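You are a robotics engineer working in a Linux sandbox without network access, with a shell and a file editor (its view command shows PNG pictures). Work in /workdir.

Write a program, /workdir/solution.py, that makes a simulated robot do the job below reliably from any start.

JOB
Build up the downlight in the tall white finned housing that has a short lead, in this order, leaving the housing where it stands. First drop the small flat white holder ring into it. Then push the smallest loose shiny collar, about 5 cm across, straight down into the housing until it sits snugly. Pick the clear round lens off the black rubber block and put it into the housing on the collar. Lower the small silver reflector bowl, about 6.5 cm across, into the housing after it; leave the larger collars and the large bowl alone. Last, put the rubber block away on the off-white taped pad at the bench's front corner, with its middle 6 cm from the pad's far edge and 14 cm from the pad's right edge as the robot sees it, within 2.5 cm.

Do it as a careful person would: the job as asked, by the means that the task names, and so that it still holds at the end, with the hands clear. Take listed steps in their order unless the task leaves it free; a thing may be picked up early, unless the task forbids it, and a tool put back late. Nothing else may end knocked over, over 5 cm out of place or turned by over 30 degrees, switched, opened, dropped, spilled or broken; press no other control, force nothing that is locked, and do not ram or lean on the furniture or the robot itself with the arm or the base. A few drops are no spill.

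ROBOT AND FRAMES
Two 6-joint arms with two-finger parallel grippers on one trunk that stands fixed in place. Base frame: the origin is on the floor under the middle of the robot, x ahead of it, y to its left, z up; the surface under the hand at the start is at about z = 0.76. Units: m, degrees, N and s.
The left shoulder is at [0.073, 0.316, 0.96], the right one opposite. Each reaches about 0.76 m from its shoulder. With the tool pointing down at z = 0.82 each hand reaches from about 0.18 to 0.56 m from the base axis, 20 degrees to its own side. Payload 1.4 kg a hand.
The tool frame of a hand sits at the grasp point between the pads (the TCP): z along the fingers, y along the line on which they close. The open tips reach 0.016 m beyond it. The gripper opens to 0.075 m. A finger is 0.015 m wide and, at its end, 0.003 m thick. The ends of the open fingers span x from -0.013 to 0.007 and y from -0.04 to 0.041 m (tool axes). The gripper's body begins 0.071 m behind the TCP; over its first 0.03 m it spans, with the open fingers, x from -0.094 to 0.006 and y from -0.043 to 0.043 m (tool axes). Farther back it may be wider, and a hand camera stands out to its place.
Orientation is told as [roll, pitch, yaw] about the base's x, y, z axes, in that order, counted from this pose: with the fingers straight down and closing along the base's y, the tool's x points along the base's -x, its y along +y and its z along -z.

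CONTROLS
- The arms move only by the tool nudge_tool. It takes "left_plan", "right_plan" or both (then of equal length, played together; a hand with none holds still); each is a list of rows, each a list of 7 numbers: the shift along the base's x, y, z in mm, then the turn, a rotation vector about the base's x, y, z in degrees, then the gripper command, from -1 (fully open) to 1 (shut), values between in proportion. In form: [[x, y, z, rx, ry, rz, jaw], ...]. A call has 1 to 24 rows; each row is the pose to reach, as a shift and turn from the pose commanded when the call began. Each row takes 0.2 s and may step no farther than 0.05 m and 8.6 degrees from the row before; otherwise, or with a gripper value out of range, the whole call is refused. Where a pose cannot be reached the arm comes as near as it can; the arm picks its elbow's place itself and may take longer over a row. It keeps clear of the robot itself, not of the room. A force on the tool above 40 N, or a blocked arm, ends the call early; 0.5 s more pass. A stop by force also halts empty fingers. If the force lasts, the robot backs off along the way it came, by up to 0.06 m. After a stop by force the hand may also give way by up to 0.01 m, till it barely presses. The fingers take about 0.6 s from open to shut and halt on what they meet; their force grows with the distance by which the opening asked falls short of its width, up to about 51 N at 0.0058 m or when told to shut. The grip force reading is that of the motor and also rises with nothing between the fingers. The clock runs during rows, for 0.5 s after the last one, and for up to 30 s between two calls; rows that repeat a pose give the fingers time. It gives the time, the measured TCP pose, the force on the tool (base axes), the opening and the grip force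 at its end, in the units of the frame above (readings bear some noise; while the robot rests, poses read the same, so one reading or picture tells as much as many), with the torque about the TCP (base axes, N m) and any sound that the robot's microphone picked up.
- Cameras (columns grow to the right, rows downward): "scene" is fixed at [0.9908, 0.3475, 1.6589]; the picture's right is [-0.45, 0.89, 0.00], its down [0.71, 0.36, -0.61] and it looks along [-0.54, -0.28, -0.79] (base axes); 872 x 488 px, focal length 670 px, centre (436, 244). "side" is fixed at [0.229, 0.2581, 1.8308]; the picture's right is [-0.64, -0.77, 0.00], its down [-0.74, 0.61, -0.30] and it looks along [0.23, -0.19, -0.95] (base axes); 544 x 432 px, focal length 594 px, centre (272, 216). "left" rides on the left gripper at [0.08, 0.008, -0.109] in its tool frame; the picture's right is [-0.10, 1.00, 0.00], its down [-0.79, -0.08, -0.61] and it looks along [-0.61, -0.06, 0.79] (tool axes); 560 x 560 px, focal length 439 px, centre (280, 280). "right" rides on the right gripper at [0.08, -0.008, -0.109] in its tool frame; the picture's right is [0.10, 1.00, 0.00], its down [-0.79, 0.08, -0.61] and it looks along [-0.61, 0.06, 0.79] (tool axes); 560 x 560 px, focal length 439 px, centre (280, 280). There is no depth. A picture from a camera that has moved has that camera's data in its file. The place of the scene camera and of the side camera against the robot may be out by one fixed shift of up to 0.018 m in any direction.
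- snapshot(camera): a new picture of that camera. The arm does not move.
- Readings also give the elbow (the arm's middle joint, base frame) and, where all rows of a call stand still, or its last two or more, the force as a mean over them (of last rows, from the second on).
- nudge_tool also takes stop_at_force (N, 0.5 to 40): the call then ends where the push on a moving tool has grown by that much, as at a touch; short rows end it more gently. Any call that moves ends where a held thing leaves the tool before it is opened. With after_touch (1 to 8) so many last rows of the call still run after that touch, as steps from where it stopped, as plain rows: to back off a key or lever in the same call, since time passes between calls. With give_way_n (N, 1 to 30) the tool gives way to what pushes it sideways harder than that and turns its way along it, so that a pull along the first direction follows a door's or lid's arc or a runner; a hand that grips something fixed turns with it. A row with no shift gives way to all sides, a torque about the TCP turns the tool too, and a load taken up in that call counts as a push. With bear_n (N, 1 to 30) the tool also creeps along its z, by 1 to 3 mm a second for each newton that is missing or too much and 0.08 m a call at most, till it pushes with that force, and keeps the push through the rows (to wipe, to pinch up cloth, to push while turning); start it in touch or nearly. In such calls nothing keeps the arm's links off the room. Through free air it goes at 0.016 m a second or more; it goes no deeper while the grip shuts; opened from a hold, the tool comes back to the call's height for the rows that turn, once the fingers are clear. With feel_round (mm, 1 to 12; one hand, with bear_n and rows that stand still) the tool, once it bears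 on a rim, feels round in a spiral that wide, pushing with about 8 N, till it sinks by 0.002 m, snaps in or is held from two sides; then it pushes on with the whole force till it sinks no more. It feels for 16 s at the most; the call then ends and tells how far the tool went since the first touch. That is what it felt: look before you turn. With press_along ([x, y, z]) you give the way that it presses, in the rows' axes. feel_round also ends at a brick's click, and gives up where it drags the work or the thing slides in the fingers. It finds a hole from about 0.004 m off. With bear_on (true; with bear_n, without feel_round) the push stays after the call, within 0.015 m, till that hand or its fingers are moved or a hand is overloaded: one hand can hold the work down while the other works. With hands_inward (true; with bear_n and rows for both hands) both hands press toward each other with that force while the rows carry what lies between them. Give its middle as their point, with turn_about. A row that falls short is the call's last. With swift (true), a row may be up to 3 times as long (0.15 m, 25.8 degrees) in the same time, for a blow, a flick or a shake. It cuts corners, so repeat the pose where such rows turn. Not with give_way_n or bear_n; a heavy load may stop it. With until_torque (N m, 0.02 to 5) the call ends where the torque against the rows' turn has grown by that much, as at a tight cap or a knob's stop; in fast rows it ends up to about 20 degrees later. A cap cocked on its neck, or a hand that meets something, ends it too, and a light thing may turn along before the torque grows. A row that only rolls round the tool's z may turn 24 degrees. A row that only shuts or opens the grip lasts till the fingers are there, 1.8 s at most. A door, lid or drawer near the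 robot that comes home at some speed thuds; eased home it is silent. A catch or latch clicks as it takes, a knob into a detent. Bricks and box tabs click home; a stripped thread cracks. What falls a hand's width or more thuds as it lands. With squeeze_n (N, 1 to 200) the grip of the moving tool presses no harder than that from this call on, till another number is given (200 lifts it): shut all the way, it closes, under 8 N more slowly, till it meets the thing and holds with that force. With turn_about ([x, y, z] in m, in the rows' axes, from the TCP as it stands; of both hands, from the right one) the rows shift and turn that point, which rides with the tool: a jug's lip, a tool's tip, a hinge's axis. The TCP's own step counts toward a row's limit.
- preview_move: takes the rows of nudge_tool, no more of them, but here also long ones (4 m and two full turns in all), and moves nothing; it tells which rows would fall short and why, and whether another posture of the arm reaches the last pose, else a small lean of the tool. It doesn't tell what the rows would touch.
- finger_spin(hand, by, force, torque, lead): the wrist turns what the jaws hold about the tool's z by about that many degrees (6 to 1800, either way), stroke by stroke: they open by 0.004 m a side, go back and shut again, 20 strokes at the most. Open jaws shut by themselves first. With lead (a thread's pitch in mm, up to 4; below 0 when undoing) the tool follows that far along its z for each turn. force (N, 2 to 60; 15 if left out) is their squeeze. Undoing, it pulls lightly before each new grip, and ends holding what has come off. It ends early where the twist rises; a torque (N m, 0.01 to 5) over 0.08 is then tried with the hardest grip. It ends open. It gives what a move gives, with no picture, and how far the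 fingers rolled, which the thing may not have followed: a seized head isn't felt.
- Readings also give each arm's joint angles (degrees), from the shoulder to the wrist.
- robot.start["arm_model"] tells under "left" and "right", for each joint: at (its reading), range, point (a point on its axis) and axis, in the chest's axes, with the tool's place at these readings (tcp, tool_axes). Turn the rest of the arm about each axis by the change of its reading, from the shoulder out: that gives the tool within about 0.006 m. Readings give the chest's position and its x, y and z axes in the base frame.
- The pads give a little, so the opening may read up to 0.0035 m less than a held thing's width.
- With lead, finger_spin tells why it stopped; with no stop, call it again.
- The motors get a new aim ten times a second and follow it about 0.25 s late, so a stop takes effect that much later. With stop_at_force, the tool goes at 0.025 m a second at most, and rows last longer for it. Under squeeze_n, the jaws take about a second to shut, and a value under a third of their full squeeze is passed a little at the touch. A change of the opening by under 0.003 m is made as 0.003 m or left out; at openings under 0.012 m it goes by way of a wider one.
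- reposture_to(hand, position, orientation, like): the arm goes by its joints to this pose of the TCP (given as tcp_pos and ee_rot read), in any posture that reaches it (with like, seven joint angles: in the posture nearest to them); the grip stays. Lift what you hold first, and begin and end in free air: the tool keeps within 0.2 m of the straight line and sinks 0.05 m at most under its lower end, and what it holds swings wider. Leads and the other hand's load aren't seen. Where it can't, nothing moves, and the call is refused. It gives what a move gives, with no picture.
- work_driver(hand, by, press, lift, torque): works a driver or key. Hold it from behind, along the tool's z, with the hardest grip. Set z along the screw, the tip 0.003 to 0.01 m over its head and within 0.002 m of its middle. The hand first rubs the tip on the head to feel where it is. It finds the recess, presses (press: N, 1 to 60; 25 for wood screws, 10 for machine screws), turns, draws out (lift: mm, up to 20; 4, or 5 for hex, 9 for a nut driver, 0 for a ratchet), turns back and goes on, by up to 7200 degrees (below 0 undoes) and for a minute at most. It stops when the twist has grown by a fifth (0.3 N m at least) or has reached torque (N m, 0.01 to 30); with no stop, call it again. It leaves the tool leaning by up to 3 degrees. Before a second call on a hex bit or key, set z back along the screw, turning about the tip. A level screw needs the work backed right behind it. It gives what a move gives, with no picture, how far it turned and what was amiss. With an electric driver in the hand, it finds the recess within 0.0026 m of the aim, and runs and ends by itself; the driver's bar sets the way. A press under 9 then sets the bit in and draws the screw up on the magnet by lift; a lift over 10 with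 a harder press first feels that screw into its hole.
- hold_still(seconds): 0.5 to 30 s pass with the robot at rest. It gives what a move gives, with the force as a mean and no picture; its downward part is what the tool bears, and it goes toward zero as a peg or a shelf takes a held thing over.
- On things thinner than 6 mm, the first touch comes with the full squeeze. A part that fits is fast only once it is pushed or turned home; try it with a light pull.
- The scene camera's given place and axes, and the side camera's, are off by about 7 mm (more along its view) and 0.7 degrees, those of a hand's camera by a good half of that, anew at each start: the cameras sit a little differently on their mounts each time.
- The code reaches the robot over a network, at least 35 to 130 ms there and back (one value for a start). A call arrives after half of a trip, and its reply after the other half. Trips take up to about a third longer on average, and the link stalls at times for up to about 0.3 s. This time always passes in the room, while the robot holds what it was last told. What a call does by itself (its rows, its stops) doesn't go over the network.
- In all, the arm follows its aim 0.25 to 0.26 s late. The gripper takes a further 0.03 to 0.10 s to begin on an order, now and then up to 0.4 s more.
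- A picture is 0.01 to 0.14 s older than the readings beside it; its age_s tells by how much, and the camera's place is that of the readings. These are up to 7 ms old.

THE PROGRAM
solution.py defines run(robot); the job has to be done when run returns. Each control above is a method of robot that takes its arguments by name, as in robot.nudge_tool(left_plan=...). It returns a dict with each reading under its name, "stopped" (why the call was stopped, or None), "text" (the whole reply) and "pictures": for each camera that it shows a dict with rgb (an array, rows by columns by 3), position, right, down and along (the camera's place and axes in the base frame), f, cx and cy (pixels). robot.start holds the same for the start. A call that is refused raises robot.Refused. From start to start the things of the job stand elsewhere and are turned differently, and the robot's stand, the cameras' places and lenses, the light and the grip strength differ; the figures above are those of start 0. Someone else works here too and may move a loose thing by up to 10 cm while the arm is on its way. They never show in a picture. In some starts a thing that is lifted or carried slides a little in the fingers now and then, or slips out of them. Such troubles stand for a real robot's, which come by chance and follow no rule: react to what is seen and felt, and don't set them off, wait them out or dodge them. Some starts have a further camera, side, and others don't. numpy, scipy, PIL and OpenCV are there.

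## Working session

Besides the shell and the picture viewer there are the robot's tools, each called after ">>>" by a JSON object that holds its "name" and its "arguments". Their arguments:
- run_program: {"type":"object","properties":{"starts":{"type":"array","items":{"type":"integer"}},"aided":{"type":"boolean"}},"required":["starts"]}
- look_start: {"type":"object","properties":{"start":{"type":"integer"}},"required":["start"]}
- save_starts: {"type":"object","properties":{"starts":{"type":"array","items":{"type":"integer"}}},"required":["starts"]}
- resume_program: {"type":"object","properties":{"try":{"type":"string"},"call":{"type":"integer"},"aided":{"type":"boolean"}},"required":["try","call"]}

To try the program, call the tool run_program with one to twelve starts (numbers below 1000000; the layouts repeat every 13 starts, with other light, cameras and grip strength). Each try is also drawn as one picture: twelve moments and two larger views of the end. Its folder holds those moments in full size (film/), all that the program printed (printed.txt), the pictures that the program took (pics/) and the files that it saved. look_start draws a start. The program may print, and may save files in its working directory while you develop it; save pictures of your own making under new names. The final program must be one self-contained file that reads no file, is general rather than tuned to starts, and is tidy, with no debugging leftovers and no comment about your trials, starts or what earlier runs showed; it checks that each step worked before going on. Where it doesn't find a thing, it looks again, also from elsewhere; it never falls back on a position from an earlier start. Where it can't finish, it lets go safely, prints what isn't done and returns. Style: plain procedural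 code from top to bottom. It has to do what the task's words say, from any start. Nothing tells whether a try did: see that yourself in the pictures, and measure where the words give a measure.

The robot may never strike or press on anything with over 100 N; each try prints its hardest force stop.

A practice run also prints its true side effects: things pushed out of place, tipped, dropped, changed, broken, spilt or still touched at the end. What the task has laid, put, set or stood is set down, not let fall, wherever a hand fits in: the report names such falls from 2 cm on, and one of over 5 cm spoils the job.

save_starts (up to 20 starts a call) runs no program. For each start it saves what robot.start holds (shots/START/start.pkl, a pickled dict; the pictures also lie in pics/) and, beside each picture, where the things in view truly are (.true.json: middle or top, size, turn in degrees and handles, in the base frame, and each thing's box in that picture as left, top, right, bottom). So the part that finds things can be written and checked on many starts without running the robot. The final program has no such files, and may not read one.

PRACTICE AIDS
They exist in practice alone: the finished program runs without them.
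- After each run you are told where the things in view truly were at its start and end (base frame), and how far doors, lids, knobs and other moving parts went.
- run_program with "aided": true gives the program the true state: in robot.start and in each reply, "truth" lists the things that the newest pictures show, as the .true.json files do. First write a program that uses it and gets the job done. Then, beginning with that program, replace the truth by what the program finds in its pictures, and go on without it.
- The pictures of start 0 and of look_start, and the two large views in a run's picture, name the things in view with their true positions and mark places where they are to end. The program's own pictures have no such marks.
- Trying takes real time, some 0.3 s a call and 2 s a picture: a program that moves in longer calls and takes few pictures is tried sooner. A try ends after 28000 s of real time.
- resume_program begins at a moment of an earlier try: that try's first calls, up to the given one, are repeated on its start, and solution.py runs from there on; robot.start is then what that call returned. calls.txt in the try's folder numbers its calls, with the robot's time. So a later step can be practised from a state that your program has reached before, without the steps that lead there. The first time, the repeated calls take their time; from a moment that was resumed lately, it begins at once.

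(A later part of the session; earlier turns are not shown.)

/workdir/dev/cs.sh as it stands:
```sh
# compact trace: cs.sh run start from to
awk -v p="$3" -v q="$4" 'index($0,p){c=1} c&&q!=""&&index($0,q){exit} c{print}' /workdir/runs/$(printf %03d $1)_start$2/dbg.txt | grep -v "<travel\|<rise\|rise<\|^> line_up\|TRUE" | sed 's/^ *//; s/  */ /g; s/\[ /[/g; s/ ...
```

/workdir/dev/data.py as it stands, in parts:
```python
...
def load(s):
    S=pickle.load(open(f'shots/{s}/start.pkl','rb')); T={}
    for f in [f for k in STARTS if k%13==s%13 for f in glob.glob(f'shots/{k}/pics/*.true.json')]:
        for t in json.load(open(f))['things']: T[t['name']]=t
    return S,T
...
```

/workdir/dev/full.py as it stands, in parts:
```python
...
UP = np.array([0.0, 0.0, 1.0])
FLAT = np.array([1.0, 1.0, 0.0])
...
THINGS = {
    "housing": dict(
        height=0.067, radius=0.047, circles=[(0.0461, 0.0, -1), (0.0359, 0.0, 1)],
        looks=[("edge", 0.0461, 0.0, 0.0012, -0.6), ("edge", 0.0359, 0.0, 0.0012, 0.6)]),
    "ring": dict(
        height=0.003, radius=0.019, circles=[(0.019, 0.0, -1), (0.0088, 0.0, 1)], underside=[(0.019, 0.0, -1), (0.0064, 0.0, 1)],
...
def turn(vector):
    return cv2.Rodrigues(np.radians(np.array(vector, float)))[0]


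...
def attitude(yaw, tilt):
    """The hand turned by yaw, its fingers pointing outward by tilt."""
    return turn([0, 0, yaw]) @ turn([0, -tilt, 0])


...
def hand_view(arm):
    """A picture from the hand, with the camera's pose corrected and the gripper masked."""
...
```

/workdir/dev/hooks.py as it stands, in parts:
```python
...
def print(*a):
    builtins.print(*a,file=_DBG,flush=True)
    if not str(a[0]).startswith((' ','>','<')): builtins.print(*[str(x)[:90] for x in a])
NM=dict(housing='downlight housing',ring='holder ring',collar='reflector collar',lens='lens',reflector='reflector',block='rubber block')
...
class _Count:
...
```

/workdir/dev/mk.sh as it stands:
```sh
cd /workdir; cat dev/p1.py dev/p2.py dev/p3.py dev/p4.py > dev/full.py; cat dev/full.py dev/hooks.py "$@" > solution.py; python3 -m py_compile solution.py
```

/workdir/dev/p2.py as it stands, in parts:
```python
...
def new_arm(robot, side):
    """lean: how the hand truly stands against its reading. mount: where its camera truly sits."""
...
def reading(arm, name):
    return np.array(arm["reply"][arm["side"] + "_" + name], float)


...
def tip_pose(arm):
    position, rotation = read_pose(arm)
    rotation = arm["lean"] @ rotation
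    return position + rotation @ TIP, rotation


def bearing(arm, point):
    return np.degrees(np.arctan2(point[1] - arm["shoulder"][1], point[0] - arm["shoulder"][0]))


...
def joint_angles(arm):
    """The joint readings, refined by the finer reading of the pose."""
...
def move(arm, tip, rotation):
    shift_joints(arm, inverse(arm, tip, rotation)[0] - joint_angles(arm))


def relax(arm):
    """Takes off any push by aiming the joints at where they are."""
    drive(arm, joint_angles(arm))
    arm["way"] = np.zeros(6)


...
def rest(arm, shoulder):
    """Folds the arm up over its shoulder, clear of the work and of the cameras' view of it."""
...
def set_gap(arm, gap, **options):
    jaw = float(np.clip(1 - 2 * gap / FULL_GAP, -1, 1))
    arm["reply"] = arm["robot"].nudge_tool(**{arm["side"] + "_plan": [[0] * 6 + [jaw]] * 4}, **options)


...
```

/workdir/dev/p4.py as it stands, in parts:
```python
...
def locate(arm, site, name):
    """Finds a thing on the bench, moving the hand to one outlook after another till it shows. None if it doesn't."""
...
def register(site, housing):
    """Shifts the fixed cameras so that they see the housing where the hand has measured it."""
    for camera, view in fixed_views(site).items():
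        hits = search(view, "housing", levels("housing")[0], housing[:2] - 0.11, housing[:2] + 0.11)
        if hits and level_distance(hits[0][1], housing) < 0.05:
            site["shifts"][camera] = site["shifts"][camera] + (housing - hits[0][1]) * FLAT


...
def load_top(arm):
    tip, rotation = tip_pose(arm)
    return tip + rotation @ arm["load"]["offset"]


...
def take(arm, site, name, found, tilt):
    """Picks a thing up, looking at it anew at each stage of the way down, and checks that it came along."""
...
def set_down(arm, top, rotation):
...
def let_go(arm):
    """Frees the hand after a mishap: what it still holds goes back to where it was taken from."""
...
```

```bash
cd /workdir; W=150 sh dev/cs.sh 84 174 "> put_in ['ring'" "> build_in ['lens'" | grep -v "trim<\|see_load\|confirm" | head -90
```

```text
> put_in ['ring'] t=18.3 call=23
. 25 travel<line_up tip [532.3 375.3 882.6] 36.7/14 rin-H [-64 241] bot 879 t1
. 26 travel<line_up tip [546.1 312.9 879.5] 36.7/14 rin-H [-50 179] bot 876 t0
STOPPED reposture_to stopped (left hand): the held thing left the tool; the commanded pose is now the measured one 
SOUND heard: thud
. 27 travel<line_up tip [562.2 250. 878.2] 26.9/0 rin-H [-27 107] bot 760 t0
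< raised line_up RuntimeError('stopped (left hand): the held thing left the tool; the commanded pose is now the measured one')
< raised put_in RuntimeError('stopped (left hand): the held thing left the tool; the commanded pose is now the measured one')
ring: stopped (left hand): the held thing left the tool; the commanded pose is now the measured one
> let_go [] t=22.7 call=27
. 30 gap>75.0 tip [562.2 249.9 878.3] 75.1/0 rin-H [-27 107] bot 760 t0
> look_inside ['ring'] t=28.0 call=30
. 31 travel<look_at tip [598.1 192.6 899.9] 75.1/0 rin-H [-27 107] bot 760 t0
[5] look_inside housing [594. 126.1 834.4] d [-1.5 0.1 2.9] tilt [-1.4 0.5] q 0.94
[6] look_inside ring [594.2 119. 793.7] d [0.6 -5.9 8.3] tilt [0.5 0.3] q 0.25
< tip [633.9 133.4 923.1] gap 75.1 None
> locate ['ring'] t=30.3 call=33
. 36 travel<look_at tip [569.1 189.3 908.5] 75.1/0 rin-H [-27 107] bot 760 t0
> take ['ring', 25] t=34.7 call=38
. 39 gap>52.0 tip [508.9 243.2 902.5] 51.0/0 rin-H [-27 107] bot 760 t0
. 43 move<take tip [570.8 240.5 779.4] 51.0/0 rin-H [-27 107] bot 760 t0
. 45 move<take tip [571.5 240.3 763.6] 51.0/0 rin-H [-27 107] bot 760 t0
. 46 gap>0.0 tip [573. 240.6 762.8] 37.1/15 rin-H [-26 108] bot 760 t0
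. 47 move<take tip [569.7 239.8 777.8] 37.1/15 rin-H [-29 109] bot 773 t1
> put_in ['ring'] t=45.2 call=48
. 50 travel<line_up tip [585.2 181.2 880.7] 37.1/15 rin-H [-14 48] bot 877 t1
[12] rim [597.5 131.1 831.7] d [2. 5.1 0.2] tilt [-0.1 0.5] q 0.92
[14] rim [597.2 131.4 831.4] d [-0.5 0.3 -0.4] tilt [0.2 0. ] q 0.92
> sink_loose [0.001] t=50.4 call=55
. 56 move<sink_loose tip [595.5 132.9 812.4] 37.1/14 rin-H [-3 2] bot 808 t2
. 57 sink_loose<g tip [595.5 132.5 812.8] 37.1/15 rin-H [-3 2] bot 808 t2
[15] rim [597.2 130.5 831.5] d [0. -0.9 0.2] tilt [-0.2 -0.1] q 0.80
[16] rim [597.1 130.1 831.5] d [-0.1 -0.4 -0. ] tilt [-0.1 -0. ] q 0.81
release ring top [596.4 129.7 814.7] off [1.8 -1. 2. ]
. 61 gap>41.0 tip [594.8 131.6 812.6] 41.1/0 rin-H [-3 1] bot 776 t0
. 62 gap>0.0 tip [594.7 131.1 812.6] 0.0/44 rin-H [-3 1] bot 776 t0
> look_inside ['ring'] t=59.6 call=63
[17] look_inside housing [595.9 131.7 834.4] d [-1.2 1.6 2.9] tilt [0.1 -0.2] q 0.98
[18] look_inside ring [592.9 133.2 786.1] d [-3.2 1.4 0.7] tilt [0.1 -0.2] q 0.98
< tip [636.1 139.7 916.3] gap 0.0 [-3.2 1.4 0. ]
> build_in ['collar'] t=62.1 call=66
> locate ['collar'] t=62.1 call=66
. 69 travel<look_at tip [550.9 126.5 925.2] 0.0/43 rin-H [-3 1] bot 776 t0
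. 70 travel<look_at tip [463.5 111.8 929.8] 0.0/42 rin-H [-3 1] bot 776 t0
> take ['collar', 25] t=67.2 call=72
. 73 gap>66.0 tip [375.1 100.1 937.9] 66.0/0 rin-H [-3 1] bot 776 t0
. 77 move<take tip [406.5 88.1 802.1] 66.0/0 rin-H [-3 1] bot 776 t0
. 80 move<take tip [407.7 85.7 773. ] 66.0/0 rin-H [-3 1] bot 776 t0
. 81 gap>0.0 tip [408.2 86.3 772.2] 52.0/15 rin-H [-3 1] bot 776 t0
. 82 move<take tip [408.3 86.9 792.7] 52.0/16 col-H [-188 -40] bot 779 t0
> put_in ['collar'] t=77.9 call=83
. 85 travel<line_up tip [472.7 101.4 878.4] 52.0/15 col-H [-124 -28] bot 865 t1
. 86 travel<line_up tip [534.9 116.5 877. ] 52.0/15 col-H [-62 -14] bot 864 t1
[24] rim [597.4 130.7 832.2] d [0.3 0.6 0.7] tilt [0.3 -0.8] q 0.85
[26] rim [596.7 129.9 831. ] d [-0.2 -0.7 -1.2] tilt [-0.1 0.1] q 0.82
> sink_loose [0.0005] t=84.4 call=91
. 92 move<sink_loose tip [592.3 131.4 820.3] 52.0/16 col-H [-4 1] bot 807 t2
. 93 sink_loose<g tip [592.2 131.2 820.7] 52.0/15 col-H [-4 1] bot 807 t2
[27] rim [596.9 129.8 831.8] d [0.2 -0.2 0.8] tilt [-0. -0.2] q 0.84
. 96 sink_loose<g tip [590.7 133.4 820.1] 52.0/16 col-H [-6 2] bot 806 t2
[28] rim [596.9 130.4 831.8] d [0.1 0.7 0.1] tilt [0. 0.1] q 0.79
. 99 sink_loose<g tip [591.3 131.9 822.2] 52.0/15 col-H [-5 1] bot 808 t2
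[29] rim [597.1 130.3 831.6] d [0.2 -0.1 -0.2] tilt [-0.1 -0.1] q 0.83
[30] rim [597.2 130. 832.1] d [0.1 -0.3 0.5] tilt [0.1 -0.1] q 0.82
[31] rim [597.2 130.3 831.8] d [0. 0.3 -0.3] tilt [0. 0.1] q 0.87
[32] rim [597. 130.5 831.6] d [-0.2 0.1 -0.2] tilt [-0.1 0. ] q 0.86
[33] rim [597.1 130.2 831.6] d [0.1 -0.3 0. ] tilt [-0.1 -0. ] q 0.79
release collar top [593.4 131.8 839.3] off [1.6 0.3 19.1]
. 109 gap>55.2 tip [591.6 130.9 820.4] 55.1/0 col-H [-6 0] bot 776 t0
. 110 gap>0.0 tip [591.6 130.2 820.8] 0.0/28 col-H [-6 0] bot 776 t0
> look_inside ['collar'] t=101.4 call=111
[34] look_inside housing [596. 132.5 834.6] d [-1.1 2.3 3. ] tilt [0.1 -0.2] q 0.97
[35] look_inside collar [589.8 130.6 817.2] d [-6.3 -1.9 6.6] tilt [1.2 -0.9] q 0.62
[36] look_inside ring [591.2 135.2 785.9] d [-4.9 2.6 0.3] tilt [-1. 0.5] q 0.47
< tip [635.4 139.5 928.5] gap 0.0 [-6.3 -1.9 0. ]
> centre_collar [] t=103.8 call=114
. 115 gap>0.0 tip [636.2 139.1 930.6] 0.0/28 col-H [-6 0] bot 776 t0
[37] rim [597. 129.8 832.3] d [-0.1 -0.4 0.7] tilt [0.1 0. ] q 0.96
. 119 move<reach_in tip [591.5 130.7 814.8] 0.0/28 col-H [-6 0] bot 776 t0
[38] rim [596.9 128.9 832. ] d [-0.1 -0.9 -0.3] tilt [-0. -0.] q 0.92
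. 124 centre_collar<g tip [589.5 127.5 805.7] 0.0/27 col-H [-6 0] bot 776 t0
. 130 centre_collar<g tip [590.4 128.5 807.3] 0.0/28 col-H [-6 0] bot 776 t0
> look_inside ['collar'] t=118.7 call=131
[39] look_inside housing [595.9 131.6 834.3] d [-1. 2.7 2.3] tilt [0.3 -0.1] q 0.97
[40] look_inside collar [589.6 130. 815. ] d [-6.4 -1.6 4.6] tilt [1.3 -1.5] q 0.56
[41] look_inside ring [591. 133.4 790.3] d [-5. 1.6 4.9] tilt [-2.2 1.2] q 0.48
< tip [635.4 138.1 916.6] gap 0.0 [-6.3 -1.6 0. ]
> centre_collar [] t=121.1 call=134
. 135 gap>0.0 tip [635.3 138.1 916.4] 0.0/27 col-H [-6 0] bot 776 t0
[42] rim [596.7 129.3 832.4] d [-0.3 0.5 0.4] tilt [0.1 0.1] q 0.97
```

```bash
cd /workdir; cat > dev/x43.py <<'E'

def _T(arm,n='collar'):
    t={x['name']:x for x in arm['reply']['truth']}.get(NM[n]); return np.array(t['centre'])*1e3,t.get('tilt'),t['foot_top_z'][0]*1e3
def _site(robot):
    left,right=new_arm(robot,'left'),new_arm(robot,'right'); left['inward'],right['inward']=-1,1
    return left,dict(robot=robot,left=left,right=right,places={},aside=np.zeros(3),loose=['housing','ring','reflector','lens','collar'],hands={n:['left'] for n in THINGS},shifts={c:np.zeros(3) for c in ('scene','side') if c in robot.start['pictures']})
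def _drop(arm,how):
    if how=='A': set_gap(arm,0.0552)
    if how=='B': set_gap(arm,0.059)
    if how=='C': set_gap(arm,0.066)
    if how=='D': set_gap(arm,0.0552,squeeze_n=200)
HOWS='ABCD'; N=44
def run(robot):
    _R.update(calls=0,pics=0); robot=_Count(robot)
    arm,site=_site(robot)
    if tip_pose(site['right'])[0][1]>-0.25: rest(site['right'],joint_angles(site['right'])[0])
    register(site,locate(arm,site,'housing')['top'])
    found=locate(arm,site,'collar'); take(arm,site,'collar',found,33)
    home=np.array([0.655,0.335,found['top'][2]]); set_down(arm,home,attitude(bearing(arm,home),33)); top=home
    for k in range(N):
        how=HOWS[k%len(HOWS)]
        try:
            take(arm,site,'collar',dict(top=top),33)
            tip,R=tip_pose(arm); load=arm['load']; move(arm,home*FLAT+(load['origin'][2]+0.033)*UP-R@load['offset'],R); relax(arm)
            v=hand_view(arm); arm['reply']=robot.hold_still(seconds=0.5); M=turn([0,0,bearing(arm,tip)]).T
            a,t0,b0=_T(arm); off=M@(tip_pose(arm)[1]@load['offset'])*1e3; tip=tip_pose(arm)[0]; top=load_top(arm)*FLAT+load['origin'][2]*UP; g=reading(arm,'finger_gap')*1e3
            _drop(arm,how); arm['load']=None; b,t1,b1=_T(arm)
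            print('  X',how,*np.round(np.r_[(M@(b-a))[:2],off,t0,b0-b1,t1,M@(tip_pose(arm)[0]-tip)*1e3,g],1))
            top=top+(b-a)*FLAT/1e3
        except RuntimeError as e:
            print('  X fail',e); let_go(arm); top=locate(arm,site,'collar')['top']
E
cat > dev/t43.py <<'E'
import sys,glob,numpy as np
R={}
for r in sys.argv[1:]:
  for d in sorted(glob.glob('/workdir/runs/%03d_start*/dbg.txt'%int(r))):
    for l in open(d):
        w=l.split()
        if w[:1]==['X']:
            if w[1]=='fail': print(l.strip()); continue
            R.setdefault(w[1],[]).append([float(x) for x in w[2:]])
np.set_printoptions(precision=2,suppress=True,linewidth=200)
for h,v in sorted(R.items()):
    v=np.array(v); r=np.hypot(v[:,0],v[:,1]); print(h,len(v),'mean',v[:,:2].mean(0),'sd',v[:,:2].std(0),'worst',np.sort(r)[::-1][:6].round(1),'off',v[:,2:5].mean(0),'fall %.0f'%v[:,6].mean())
A=np.vstack(list(R.values())); r=np.hypot(A[:,0],A[:,1])
for i,n in enumerate('u v offu offv offz t0 fall t1 du dv dz gap'.split()):
    if A[:,i].std()>0: print('%5s mean %6.2f sd %.2f corr u %5.2f v %5.2f r %5.2f'%(n,A[:,i].mean(),A[:,i].std(),*[np.corrcoef(A[:,i],y)[0,1] for y in (A[:,0],A[:,1],r)]))
E
sh dev/mk.sh dev/x43.py
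```

```text
(no output)
```

>>> {"name": "run_program", "arguments": {"starts": [169,182,195], "aided": true}}

```text
start 169: the program ran to its end; ended at 715 s after 826 calls; force stops 0; side effects: none; picture: runs/085_start169/film.png
truly, at the start (base frame, m): holder ring middle [0.568, 0.358, 0.762], turned 149.0 degrees; downlight housing middle [0.655, 0.204, 0.794], turned -23.0 degrees; reflector collar middle [0.46, 0.14, 0.774], turned -90.0 degrees; first housing mouth top [0.655, 0.204, 0.775], turned -15.0 degrees; lens middle [0.44, 0.24, 0.785], turned -90.0 degrees; reflector middle [0.48, 0.34, 0.776], turned -90.0 degrees; rubber block middle [0.44, 0.24, 0.772], turned -90.0 degrees; taped work pad top [0.434, -0.082, 0.762], turned -90.0 degrees; right driver bit middle [0.425, -0.205, 0.917], turned to -0.0 degrees (shut 0.0, open 360.0); right torque collar middle [0.425, -0.205, 0.971], turned to 60.0 degrees (shut 0.0, open 200.0); tape roll middle [0.549, -0.268, 0.786], turned -90.0 degrees; right start lever middle [0.438, -0.226, 1.057], turned to -0.0 degrees (shut 0.0, open 4.0); tissue paper middle [0.364, -0.115, 0.762], its own corners [[0.324, -0.096, 0.762], [0.345, -0.155, 0.762], [0.403, -0.133, 0.762], [0.382, -0.075, 0.762]], 100% lying open; LED test bulb middle [0.467, -0.401, 0.69], turned 0.0 degrees; electric screwdriver middle [0.426, -0.205, 1.085], turned -60.0 degrees; right direction switch middle [0.404, -0.218, 1.143], slid to -0.0 (shut 0.0, open 0.01)
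truly, at the end (base frame, m): holder ring middle [0.568, 0.358, 0.762], turned 149.0 degrees; downlight housing middle [0.655, 0.204, 0.794], turned -23.0 degrees; reflector collar middle [0.656, 0.335, 0.774], turned -83.0 degrees; reflector middle [0.48, 0.34, 0.776], turned -90.0 degrees; rubber block middle [0.44, 0.24, 0.772], turned -90.0 degrees; taped work pad top [0.434, -0.082, 0.762], turned -90.0 degrees; right driver bit middle [0.425, -0.205, 0.917], turned to -0.0 degrees (shut 0.0, open 360.0); right torque collar middle [0.425, -0.205, 0.971], turned to 60.0 degrees (shut 0.0, open 200.0); tape roll middle [0.549, -0.268, 0.786], turned -90.0 degrees; right start lever middle [0.438, -0.226, 1.057], turned to -0.0 degrees (shut 0.0, open 4.0); lead connector middle [0.604, 0.133, 0.763], turned -53.0 degrees; tissue paper middle [0.364, -0.115, 0.762], its own corners [[0.324, -0.096, 0.762], [0.345, -0.155, 0.762], [0.403, -0.133, 0.762], [0.382, -0.075, 0.762]], 100% lying open; LED test bulb middle [0.467, -0.401, 0.69], turned 0.0 degrees; electric screwdriver middle [0.426, -0.205, 1.085], turned -60.0 degrees; right direction switch middle [0.404, -0.218, 1.143], slid to -0.0 (shut 0.0, open 0.01); tissue paper middle [0.41, 0.456, 0.762], its own corners [[0.401, 0.453, 0.764], [0.406, 0.447, 0.76], [0.419, 0.459, 0.76], [0.413, 0.465, 0.76]], 100% lying open
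truly, parts that move: right driver bit turns from 0 (shut) to 360 (open) degrees: -0 at the start, -0 to -0 on the way, -0 at the end; right torque collar turns from 0 (shut) to 200 (open) degrees: 60 at the start, 60 to 60 on the way, 60 at the end; right start lever turns from 0 (shut) to 4 (open) degrees: -0 at the start, -0 to -0 on the way, -0 at the end; right direction switch slides from 0 (shut) to 10 (open) mm: -0 at the start, -0 to -0 on the way, -0 at the end; first housing left screw turns from 1800 (shut) to 0 (open) degrees: -0 at the start, -0 to -0 on the way, -0 at the end

start 182: the program ran to its end; ended at 721 s after 832 calls; force stops 0; side effects: none; picture: runs/085_start182/film.png
truly, at the start (base frame, m): holder ring middle [0.568, 0.358, 0.762], turned 149.0 degrees; downlight housing middle [0.655, 0.204, 0.794], turned -23.0 degrees; reflector collar middle [0.46, 0.14, 0.774], turned -90.0 degrees; first housing mouth top [0.655, 0.204, 0.775], turned -15.0 degrees; lens middle [0.44, 0.24, 0.785], turned -90.0 degrees; reflector middle [0.48, 0.34, 0.776], turned -90.0 degrees; rubber block middle [0.44, 0.24, 0.772], turned -90.0 degrees; taped work pad top [0.434, -0.082, 0.762], turned -90.0 degrees; right driver bit middle [0.425, -0.205, 0.917], turned to -0.0 degrees (shut 0.0, open 360.0); right torque collar middle [0.425, -0.205, 0.971], turned to 60.0 degrees (shut 0.0, open 200.0); tape roll middle [0.549, -0.268, 0.786], turned -90.0 degrees; right start lever middle [0.438, -0.226, 1.057], turned to -0.0 degrees (shut 0.0, open 4.0); tissue paper middle [0.364, -0.115, 0.762], its own corners [[0.324, -0.096, 0.762], [0.345, -0.155, 0.762], [0.403, -0.133, 0.762], [0.382, -0.075, 0.762]],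 100% lying open; LED test bulb middle [0.467, -0.401, 0.69], turned 0.0 degrees; electric screwdriver middle [0.426, -0.205, 1.085], turned -60.0 degrees; right direction switch middle [0.404, -0.218, 1.143], slid to -0.0 (shut 0.0, open 0.01)
truly, at the end (base frame, m): holder ring middle [0.568, 0.358, 0.762], turned 149.0 degrees; downlight housing middle [0.655, 0.204, 0.794], turned -23.0 degrees; reflector collar middle [0.656, 0.337, 0.774], turned -72.0 degrees; first housing mouth top [0.655, 0.204, 0.775], turned -15.0 degrees; lens middle [0.44, 0.24, 0.785], turned -90.0 degrees; reflector middle [0.48, 0.34, 0.776], turned -90.0 degrees; rubber block middle [0.44, 0.24, 0.772], turned -90.0 degrees; taped work pad top [0.434, -0.082, 0.762], turned -90.0 degrees; right driver bit middle [0.425, -0.205, 0.917], turned to -0.0 degrees (shut 0.0, open 360.0); right torque collar middle [0.425, -0.205, 0.971], turned to 60.0 degrees (shut 0.0, open 200.0); tape roll middle [0.549, -0.268, 0.786], turned -90.0 degrees; downlight lead middle [0.633, 0.159, 0.764]; right start lever middle [0.438, -0.226, 1.057], turned to -0.0 degrees (shut 0.0, open 4.0); lead connector middle [0.604, 0.133, 0.763], turned -53.0 degrees; tissue paper middle [0.364, -0.115, 0.762], its own corners [[0.324, -0.096, 0.762], [0.345, -0.155, 0.762], [0.403, -0.133, 0.762], [0.382, -0.075, 0.762]], 100% lying open; LED test bulb middle [0.467, -0.401, 0.69], turned 0.0 degrees
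truly, parts that move: right driver bit turns from 0 (shut) to 360 (open) degrees: -0 at the start, -0 to -0 on the way, -0 at the end; right torque collar turns from 0 (shut) to 200 (open) degrees: 60 at the start, 60 to 60 on the way, 60 at the end; right start lever turns from 0 (shut) to 4 (open) degrees: -0 at the start, -0 to -0 on the way, -0 at the end; right direction switch slides from 0 (shut) to 10 (open) mm: -0 at the start, -0 to -0 on the way, -0 at the end

start 195: the program ran to its end; ended at 785 s after 820 calls; force stops 0; side effects: none; picture: runs/085_start195/film.png
truly, at the start (base frame, m): holder ring middle [0.568, 0.358, 0.762], turned 149.0 degrees; downlight housing middle [0.655, 0.204, 0.794], turned -23.0 degrees; reflector collar middle [0.46, 0.14, 0.774], turned -90.0 degrees; first housing mouth top [0.655, 0.204, 0.775], turned -15.0 degrees; lens middle [0.44, 0.24, 0.785], turned -90.0 degrees; reflector middle [0.48, 0.34, 0.776], turned -90.0 degrees; rubber block middle [0.44, 0.24, 0.772], turned -90.0 degrees; taped work pad top [0.434, -0.082, 0.762], turned -90.0 degrees; right driver bit middle [0.425, -0.205, 0.917], turned to -0.0 degrees (shut 0.0, open 360.0); right torque collar middle [0.425, -0.205, 0.971], turned to 60.0 degrees (shut 0.0, open 200.0); tape roll middle [0.549, -0.268, 0.786], turned -90.0 degrees; right start lever middle [0.438, -0.226, 1.057], turned to -0.0 degrees (shut 0.0, open 4.0); tissue paper middle [0.364, -0.115, 0.762], its own corners [[0.324, -0.096, 0.762], [0.345, -0.155, 0.762], [0.403, -0.133, 0.762], [0.382, -0.075, 0.762]], 100% lying open; LED test bulb middle [0.467, -0.401, 0.69], turned 0.0 degrees; electric screwdriver middle [0.426, -0.205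, 1.085], turned -60.0 degrees; rail light plug middle [0.604, -0.411, 0.701], turned 180.0 degrees
truly, at the end (base frame, m): holder ring middle [0.568, 0.358, 0.762], turned 149.0 degrees; downlight housing middle [0.655, 0.204, 0.794], turned -23.0 degrees; reflector collar middle [0.654, 0.337, 0.774], turned -78.0 degrees; first housing mouth top [0.655, 0.204, 0.775], turned -15.0 degrees; reflector middle [0.48, 0.34, 0.776], turned -90.0 degrees; rubber block middle [0.44, 0.24, 0.772], turned -90.0 degrees; taped work pad top [0.434, -0.082, 0.762], turned -90.0 degrees; right driver bit middle [0.425, -0.205, 0.917], turned to -0.0 degrees (shut 0.0, open 360.0); right torque collar middle [0.425, -0.205, 0.971], turned to 60.0 degrees (shut 0.0, open 200.0); tape roll middle [0.549, -0.268, 0.786], turned -90.0 degrees; right start lever middle [0.438, -0.226, 1.057], turned to -0.0 degrees (shut 0.0, open 4.0); tissue paper middle [0.364, -0.115, 0.762], its own corners [[0.324, -0.096, 0.762], [0.345, -0.155, 0.762], [0.403, -0.133, 0.762], [0.382, -0.075, 0.762]], 100% lying open; LED test bulb middle [0.467, -0.401, 0.69], turned 0.0 degrees; electric screwdriver middle [0.426, -0.205, 1.085], turned -60.0 degrees; downlight lead middle [0.633, 0.159, 0.764]; tissue paper middle [0.41, 0.456, 0.762], its own corners [[0.401, 0.453, 0.764], [0.406, 0.447, 0.76], [0.419, 0.459, 0.76], [0.413, 0.465, 0.76]], 100% lying open
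truly, parts that move: right driver bit turns from 0 (shut) to 360 (open) degrees: -0 at the start, -0 to -0 on the way, -0 at the end; right torque collar turns from 0 (shut) to 200 (open) degrees: 60 at the start, 60 to 60 on the way, 60 at the end; right start lever turns from 0 (shut) to 4 (open) degrees: -0 at the start, -0 to -0 on the way, -0 at the end; first housing left screw turns from 1800 (shut) to 0 (open) degrees: -0 at the start, -0 to -0 on the way, -0 at the end
```

```bash
cd /workdir; cp dev/final_v11.py solution.py; python3 dev/t43.py 85
```

```text
X fail the collar sits badly in the fingers
X fail the fingers missed the collar
X fail the collar sits badly in the fingers
X fail the collar sits badly in the fingers
A 33 mean [-1.73 -0.03] sd [3.62 1.3 ] worst [11.2  9.   9.   8.4  8.   7. ] off [-3.95  0.11 19.92] fall 34
B 30 mean [-0.29  0.22] sd [1.6  1.08] worst [8.  5.1 2.  2.  1.4 1.4] off [-4.28  0.14 19.74] fall 33
C 33 mean [-2.42  0.2 ] sd [3.7  0.61] worst [11.  9.  9.  9.  8.  8.] off [-4.16  0.02 19.28] fall 33
D 32 mean [-2.1   0.09] sd [3.6  1.12] worst [10. 10.  9.  8.  8.  8.] off [-4.13 -0.01 19.38] fall 34
    u mean  -1.66 sd 3.38 corr u  1.00 v -0.28 r -0.89
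    v mean   0.12 sd 1.06 corr u -0.28 v  1.00 r  0.16
 offu mean  -4.13 sd 1.63 corr u  0.25 v -0.16 r -0.19
 offv mean   0.06 sd 0.58 corr u -0.08 v -0.02 r  0.02
 offz mean  19.58 sd 1.94 corr u  0.07 v -0.18 r -0.08
   t0 mean   0.59 sd 0.52 corr u -0.39 v  0.10 r  0.48
 fall mean  33.51 sd 2.94 corr u  0.23 v -0.07 r -0.17
   du mean  -0.00 sd 0.45 corr u -0.06 v  0.21 r  0.11
   dv mean   0.04 sd 0.30 corr u  0.04 v -0.05 r -0.01
   dz mean   0.10 sd 0.95 corr u -0.06 v  0.22 r  0.13
  gap mean  50.85 sd 0.55 corr u  0.19 v -0.08 r -0.14
```

```bash
cd /workdir; cmp solution.py dev/final_v11.py && echo same; for s in 169 182 195; do echo $s; grep '  X' runs/085_start$s/dbg.txt | cut -c5- | awk '{printf "%s | ", $0; if (NR%2==0) print ""}'; done
```

```text
same
169
A 0.0 0.0 -3.1 2.0 25.6 1.0 37.0 0.0 0.1 -0.5 0.3 52.0 | B 0.0 0.0 -5.7 -0.3 17.9 1.0 32.0 0.0 -0.0 -0.1 0.2 51.0 | 
C 0.1 1.0 -6.5 -1.2 18.7 1.0 31.0 0.0 -0.1 0.1 0.0 51.0 | D 0.0 0.0 -1.5 -1.3 21.4 0.0 35.0 0.0 -0.1 0.4 0.0 51.4 | 
A -9.0 -0.5 -5.2 -0.5 20.5 1.0 32.0 0.0 -0.4 0.1 -0.3 51.2 | B 0.0 0.0 -4.4 -0.3 21.7 0.0 38.0 0.0 0.5 -0.3 -0.4 51.2 | 
C 0.0 1.0 -1.9 -0.3 20.3 0.0 32.0 0.0 0.0 0.5 -0.1 51.2 | D -8.0 0.4 -5.3 -0.5 19.8 1.0 31.0 0.0 -0.1 0.1 0.1 50.8 | 
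A 5.6 -6.3 -1.1 -0.1 22.1 1.0 37.0 0.0 -0.4 0.4 -0.5 51.2 | B 0.0 0.0 -3.6 -0.3 19.7 0.0 38.0 0.0 -0.1 0.0 0.0 51.6 | 
C 0.0 0.0 -0.5 -0.1 21.9 0.0 30.0 0.0 0.0 0.1 0.0 51.4 | D 1.0 -0.1 -4.9 -0.9 19.6 1.0 34.0 0.0 0.1 -0.2 0.1 51.2 | 
A 0.0 0.0 -7.2 -1.0 19.2 0.0 32.0 0.0 -0.0 -0.3 0.0 50.8 | B 0.0 0.0 -2.5 -0.4 18.8 0.0 29.0 0.0 -0.0 -0.1 0.0 50.4 | 
C 0.0 0.0 -3.5 -0.2 20.2 0.0 33.0 0.0 -0.1 -0.3 0.5 50.4 | D -0.1 -1.0 -1.8 -0.6 19.2 0.0 33.0 0.0 0.0 0.3 0.0 50.4 | 
A -0.1 -1.0 -4.2 0.1 18.6 1.0 35.0 0.0 0.0 0.2 0.0 50.4 | B 0.0 0.0 -2.9 0.6 20.3 1.0 34.0 0.0 -0.3 0.3 -0.2 50.4 | 
C 1.0 -0.1 -7.1 -1.0 16.8 1.0 30.0 0.0 0.1 -0.1 0.1 50.4 | D -5.9 1.3 -4.9 -0.7 19.4 1.0 30.0 0.0 0.0 0.3 -0.0 50.4 | 
A -2.0 0.1 -1.4 -1.1 20.6 1.0 38.0 0.0 0.2 -0.2 0.1 50.6 | B -0.1 -1.0 -4.4 -0.1 23.0 1.0 26.0 0.0 -0.8 -0.0 -0.6 50.4 | 
C -1.1 -0.9 -5.8 -0.2 18.2 2.0 35.0 0.0 0.1 -0.9 0.2 50.4 | D 0.0 0.0 -3.4 -0.6 18.5 0.0 38.0 0.0 0.2 0.1 0.3 50.4 | 
A -8.9 1.5 -5.7 -0.2 17.5 1.0 34.0 0.0 -0.1 0.0 -0.1 50.6 | B 0.0 0.0 -8.1 -0.5 15.8 0.0 37.0 0.0 0.8 -0.2 -0.1 50.4 | 
C -1.0 0.1 -6.3 0.1 17.1 1.0 33.0 0.0 -0.3 0.0 0.7 50.4 | D 0.0 0.0 -3.0 -0.7 17.2 0.0 32.0 0.0 -0.0 -0.1 0.0 50.4 | 
A 0.0 0.0 -4.0 -0.1 19.1 0.0 33.0 0.0 0.0 0.0 -0.1 50.6 | B 1.0 -0.1 -6.6 -0.5 18.1 1.0 33.0 0.0 -0.1 0.2 -0.1 50.4 | 
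C -2.0 0.1 -6.1 -0.1 17.3 1.0 31.0 0.0 -0.0 -0.2 -0.1 50.4 | D 0.1 1.0 -5.7 -0.7 18.2 0.0 34.0 0.0 0.1 0.1 0.1 50.4 | 
A -7.9 1.5 -5.3 -1.1 19.7 1.0 32.0 0.0 -0.0 -0.2 1.1 50.6 | B -1.0 0.1 -5.8 0.1 17.5 1.0 38.0 0.0 1.5 0.3 2.2 51.6 | 
C 0.0 0.0 -4.4 -0.4 20.5 1.0 39.0 0.0 0.3 -0.0 0.8 51.6 | D 1.2 2.9 -3.5 -0.4 20.3 1.0 33.0 0.0 -0.0 -0.0 0.7 51.6 | 
A 1.0 -0.1 -6.0 0.1 17.4 1.0 30.0 0.0 0.4 -0.2 1.7 51.6 | B -0.1 -1.0 -2.4 -1.3 24.3 0.0 28.0 0.0 -0.1 0.6 -0.2 52.0 | 
C -1.0 0.1 -5.2 -0.5 19.5 0.0 38.0 0.0 -0.0 -0.1 0.0 51.8 | D -2.0 0.1 -6.2 -0.2 18.0 1.0 29.0 0.0 -0.1 -0.1 0.8 51.2 | 
A 0.0 0.0 -2.3 -0.3 19.9 0.0 32.0 0.0 -0.2 0.5 -0.1 51.8 | B 2.0 -0.1 -3.7 -0.5 18.3 1.0 33.0 0.0 -0.0 -0.3 0.0 51.6 | 
C 3.1 0.8 -2.8 -0.4 17.2 0.0 37.0 0.0 0.8 0.2 2.3 51.6 | D 1.0 -0.1 -4.5 -0.5 17.6 1.0 33.0 0.0 0.4 0.6 1.9 51.8 | 
182
A 0.0 0.0 -3.8 0.7 18.8 1.0 34.0 0.0 -0.4 0.1 0.2 51.0 | B 1.0 0.9 -5.4 -0.0 17.9 1.0 43.0 0.0 -0.0 -0.2 0.0 51.0 | 
C -8.0 0.4 -4.3 0.2 18.6 1.0 33.0 0.0 0.7 -0.0 -0.4 51.0 | D 0.0 0.0 -4.5 -0.3 17.8 0.0 33.0 0.0 -0.1 0.1 -0.6 50.5 | 
A 1.0 -0.1 -5.0 0.4 18.0 1.0 35.0 0.0 -0.1 0.2 0.0 50.5 | B -1.0 0.1 -4.0 -0.3 19.5 0.0 31.0 0.0 1.1 -0.3 2.3 50.5 | 
C -6.0 0.4 -2.9 0.1 19.8 1.0 27.0 0.0 -0.1 -0.8 -0.2 50.5 | D 0.0 0.0 -5.0 1.0 18.8 0.0 35.0 0.0 0.2 -0.1 -0.6 50.5 | 
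A 0.0 0.0 -4.6 0.2 18.8 0.0 34.0 0.0 0.4 0.2 0.1 50.5 | B -7.9 1.5 -3.3 0.3 19.1 1.0 31.0 0.0 0.3 0.4 0.2 50.5 | 
C 0.0 0.0 -3.2 0.2 20.5 0.0 34.0 0.0 -0.0 0.4 -0.7 50.5 | D -6.9 1.5 -5.2 0.5 16.9 1.0 34.0 0.0 -0.2 0.1 0.5 50.5 | 
A 0.0 0.0 -6.4 0.3 18.5 0.0 37.0 0.0 0.1 -0.2 0.0 50.5 | B -0.7 5.1 -5.6 0.7 16.3 1.0 32.0 0.0 1.9 -0.2 4.6 50.5 | 
C 0.0 0.0 -4.9 0.2 18.0 1.0 34.0 0.0 -0.1 0.5 -0.1 51.6 | D -7.2 -3.6 -8.8 0.8 13.8 1.0 31.0 0.0 0.2 0.1 0.0 49.7 | 
A -1.0 0.0 -3.2 0.2 21.6 0.0 35.0 0.0 -0.2 -0.1 -0.1 52.1 | B 0.0 0.0 -6.4 0.7 22.0 0.0 31.0 0.0 -0.2 0.0 -0.1 52.1 | 
C 0.0 0.0 -3.3 0.1 20.9 0.0 36.0 0.0 0.0 0.1 -0.0 52.1 | D 0.0 0.0 -1.9 0.9 22.3 0.0 29.0 0.0 -0.5 0.0 -0.3 52.1 | 
A 0.0 0.0 -4.0 0.6 16.8 0.0 30.0 0.0 -0.1 0.0 -0.1 52.1 | B 0.9 -1.1 -1.6 0.8 21.5 0.0 35.0 0.0 -0.1 -0.2 0.2 52.1 | 
C -6.9 1.4 -3.8 0.5 18.0 1.0 35.0 0.0 -0.1 -0.1 0.0 52.1 | D -0.1 -1.0 -0.7 0.2 21.6 1.0 39.0 0.0 0.0 0.3 0.0 51.3 | 
A 0.0 0.0 -6.6 0.5 16.1 0.0 33.0 0.0 0.7 0.7 -0.1 50.8 | B 0.0 0.0 -1.9 0.4 21.5 0.0 29.0 0.0 0.0 0.2 0.0 51.0 | 
C -8.9 1.6 -4.9 0.6 20.3 1.0 34.0 0.0 -0.0 -0.3 0.0 51.0 | D -0.9 2.1 -4.5 0.3 17.7 1.0 37.0 0.0 0.0 0.2 0.1 51.0 | 
A 0.0 0.0 -1.7 0.2 21.7 0.0 31.0 0.0 -0.4 -0.1 0.1 50.8 | B 0.0 0.0 -2.6 0.6 21.8 0.0 32.0 0.0 -0.5 0.2 0.5 50.8 | 
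C 0.0 0.0 -2.7 0.5 20.7 0.0 33.0 0.0 -0.1 -0.2 -0.1 50.8 | D 0.0 0.0 -2.7 0.6 20.2 0.0 33.0 0.0 -0.4 0.2 0.1 50.5 | 
A 0.0 0.0 0.1 0.5 22.6 1.0 31.0 0.0 -0.4 0.5 -0.0 50.8 | fail the collar sits badly in the fingers | 
C -1.0 0.1 -4.5 0.7 17.4 1.0 34.0 0.0 0.5 0.4 -0.3 50.5 | D -1.0 0.1 -4.1 -0.1 20.6 0.0 35.0 0.0 -0.8 0.2 -1.2 50.5 | 
A -6.0 0.3 -2.8 -0.0 22.3 1.0 31.0 0.0 -0.2 0.1 -0.1 50.5 | B -0.1 -1.0 -1.9 0.6 21.3 1.0 36.0 0.0 0.0 0.1 0.0 51.3 | 
C -11.0 0.6 -4.6 -0.3 21.4 1.0 38.0 0.0 0.6 -0.0 3.7 50.5 | D 0.0 0.0 -5.5 -0.0 17.5 0.0 39.0 0.0 -0.2 0.3 -0.1 50.5 | 
A 0.0 0.0 -2.7 1.0 21.1 0.0 33.0 0.0 -0.4 0.0 0.2 50.5 | B 1.1 0.9 -2.8 0.4 20.7 0.0 35.0 0.0 -0.6 0.4 -1.5 50.5 | 
C -8.0 0.5 -3.6 0.6 22.5 1.0 31.0 0.0 0.0 0.3 0.1 50.5 | D -1.0 0.1 -5.4 0.2 20.4 0.0 35.0 0.0 -0.2 -0.1 0.8 50.5 | 
195
A -6.0 0.3 -3.5 2.4 16.9 1.0 28.0 0.0 -0.3 -0.5 -0.2 51.8 | B 0.0 0.0 -5.5 0.9 18.7 1.0 35.0 0.0 0.0 0.2 0.0 51.1 | 
C -7.0 -0.6 -4.6 0.1 19.5 1.0 30.0 0.0 0.0 0.1 1.2 51.1 | D 0.9 -1.1 -3.6 -0.2 21.3 1.0 36.0 0.0 0.4 -0.4 -1.2 51.4 | 
A 0.0 0.0 -3.0 -0.4 21.6 0.0 32.0 0.0 0.1 -0.2 0.7 51.4 | fail the fingers missed the collar | 
C 0.0 0.0 -3.7 0.3 19.2 0.0 34.0 0.0 -0.0 0.0 -0.0 50.7 | D -9.0 0.6 -4.9 0.7 19.5 1.0 31.0 0.0 0.0 0.4 -0.1 50.3 | 
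A 0.0 0.0 -3.8 -0.0 22.7 0.0 35.0 0.0 -2.2 0.5 -3.9 50.3 | B 0.1 1.0 -5.6 0.2 16.2 1.0 34.0 0.0 0.5 -0.0 2.4 50.3 | 
C -2.0 0.1 -3.3 0.0 17.6 1.0 36.0 0.0 1.3 -0.1 2.2 50.3 | D 0.0 0.0 -2.9 0.5 21.1 0.0 33.0 0.0 0.1 -0.2 0.1 50.3 | 
A 1.1 0.9 -0.9 -0.2 23.8 1.0 34.0 0.0 -0.0 -0.2 -0.0 50.3 | B 0.0 0.0 -5.2 0.4 17.4 0.0 35.0 0.0 -0.8 0.1 -0.3 50.3 | 
C -0.1 -1.0 -5.3 0.6 18.4 1.0 30.0 0.0 0.1 0.2 0.5 50.3 | D -1.1 -0.9 -3.0 0.4 20.9 0.0 36.0 0.0 -0.4 -0.2 0.8 50.3 | 
A -6.9 1.4 -6.9 0.5 16.3 1.0 32.0 0.0 0.1 -0.4 0.2 50.3 | fail the collar sits badly in the fingers | 
C 0.0 0.0 -3.0 -0.2 18.1 0.0 39.0 0.0 0.0 0.3 0.0 50.3 | D 1.0 -0.1 -3.8 -0.0 19.2 0.0 35.0 0.0 0.2 0.3 -0.2 50.3 | 
A -1.0 0.1 -3.5 0.4 19.6 1.0 33.0 0.0 -0.0 0.2 -0.1 50.3 | B -1.0 0.1 -5.9 0.1 18.9 1.0 32.0 0.0 -1.3 -0.3 -2.1 50.3 | 
C -8.9 1.5 -4.6 0.1 17.8 1.0 30.0 0.0 -0.0 0.2 -0.0 50.7 | D -9.9 1.6 -5.7 0.8 19.7 1.0 35.0 0.0 0.0 0.6 -0.4 50.3 | 
A 0.0 0.0 -3.7 -0.8 20.0 0.0 38.0 0.0 0.1 0.2 -1.4 50.3 | B -2.0 0.1 -4.0 0.2 18.7 2.0 28.0 0.0 0.0 0.2 0.7 50.7 | 
C -1.0 0.1 -4.9 0.3 21.0 0.0 34.0 0.0 0.0 0.2 -0.1 50.7 | D -10.0 0.6 -6.2 0.2 18.0 1.0 35.0 0.0 -0.3 0.5 -0.8 50.3 | 
A -1.0 0.1 -5.3 0.4 18.8 1.0 38.0 0.0 0.0 0.0 -0.1 50.7 | B 0.0 0.0 -5.0 0.4 21.9 1.0 32.0 0.0 -0.1 -0.3 -0.1 51.1 | 
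C -0.1 -1.0 -5.5 0.0 18.8 1.0 30.0 0.0 0.4 -0.2 0.2 51.1 | D -0.1 -1.0 -1.7 0.3 20.3 0.0 35.0 0.0 -0.1 0.0 0.1 51.4 | 
A -11.1 -1.4 -3.9 -0.2 21.7 1.0 35.0 0.0 0.4 -0.1 0.4 51.1 | B -1.0 0.0 -4.0 0.6 22.5 1.0 31.0 0.0 -0.1 -1.1 0.0 50.7 | 
C -1.0 0.0 -3.6 0.3 19.5 1.0 35.0 0.0 0.0 0.1 0.0 50.7 | D -8.0 0.4 -4.8 0.0 21.9 1.0 29.0 0.0 -0.1 -0.2 -0.1 50.7 | 
A 0.0 0.0 -5.9 0.1 18.8 0.0 38.0 0.0 0.0 0.2 0.0 50.3 | B 0.1 1.0 -3.8 -0.1 18.8 1.0 33.0 0.0 -0.0 -0.1 0.0 50.3 | 
C -9.0 0.5 -4.7 -0.3 19.6 1.0 31.0 0.0 0.1 -0.3 0.1 50.7 | D -1.1 -0.9 -2.7 -0.1 21.3 0.0 36.0 0.0 -0.1 -0.2 -0.1 50.7 | 
A -4.9 2.3 -3.6 -1.1 20.6 1.0 31.0 0.0 0.0 0.0 -2.1 50.3 | B 0.0 0.0 -3.8 0.7 22.1 1.0 35.0 0.0 0.0 0.5 -0.0 51.4 | 
C 0.0 0.0 -1.3 0.3 20.9 0.0 33.0 0.0 -0.9 0.2 -2.2 51.4 | fail the collar sits badly in the fingers | 
```

```bash
cd /workdir; cat > dev/x44.py <<'E'

def _T(arm,n='collar'):
    t={x['name']:x for x in arm['reply']['truth']}.get(NM[n]); return np.array(t['centre'])*1e3,t.get('tilt'),t['foot_top_z'][0]*1e3
def _site(robot):
    left,right=new_arm(robot,'left'),new_arm(robot,'right'); left['inward'],right['inward']=-1,1
    return left,dict(robot=robot,left=left,right=right,places={},aside=np.zeros(3),loose=['housing','ring','reflector','lens','collar'],hands={n:['left'] for n in THINGS},shifts={c:np.zeros(3) for c in ('scene','side') if c in robot.start['pictures']})
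import itertools
COMBOS=[dict(tilt=t,h=h,ahead=a) for t in (23,33) for h in (16,33) for a in (-3,0,3)]; N=48; HOME=[0.55,0.23]
def run(robot):
    _R.update(calls=0,pics=0); robot=_Count(robot)
    arm,site=_site(robot)
    if tip_pose(site['right'])[0][1]>-0.25: rest(site['right'],joint_angles(site['right'])[0])
    register(site,locate(arm,site,'housing')['top'])
    found=locate(arm,site,'collar'); take(arm,site,'collar',found,28)
    home=np.r_[HOME,found['top'][2]]; set_down(arm,home,attitude(bearing(arm,home),28)); top=home
    for k in range(N):
        c=COMBOS[k%len(COMBOS)]; how='_'.join('%s%s'%(n[0:2],x) for n,x in c.items())
        THINGS['collar'].update(ahead=c.get('ahead',0)/1e3,squeeze=c.get('squeeze',15),grip=(c.get('depth',19)/1e3,0.066,0.0,0.051 if c.get('squeeze',15)<30 else 0.0495))
        try:
            take(arm,site,'collar',dict(top=top),c['tilt'])
            tip,R=tip_pose(arm); load=arm['load']; M=turn([0,0,bearing(arm,tip)]).T; R=turn(c.get('lean',0)*M[1]+c.get('side',0)*M[0])@R
            move(arm,home*FLAT+(load['origin'][2]+c['h']/1e3)*UP-R@load['offset'],R); relax(arm)
            v=hand_view(arm); arm['reply']=robot.hold_still(seconds=0.5)
            a,t0,b0=_T(arm); off=M@(tip_pose(arm)[1]@load['offset'])*1e3; tip=tip_pose(arm)[0]; top=load_top(arm)*FLAT+load['origin'][2]*UP; g=reading(arm,'finger_gap')*1e3
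            set_gap(arm,0.0552); arm['load']=None; b,t1,b1=_T(arm)
            print('  X',how,*np.round(np.r_[(M@(b-a))[:2],off,t0,b0-b1,t1,M@(tip_pose(arm)[0]-tip)*1e3,g],1))
            top=top+(b-a)*FLAT/1e3
        except RuntimeError as e:
            print('  X fail',e); let_go(arm); top=locate(arm,site,'collar')['top']
E
sh dev/mk.sh dev/x44.py
```

```text
(no output)
```

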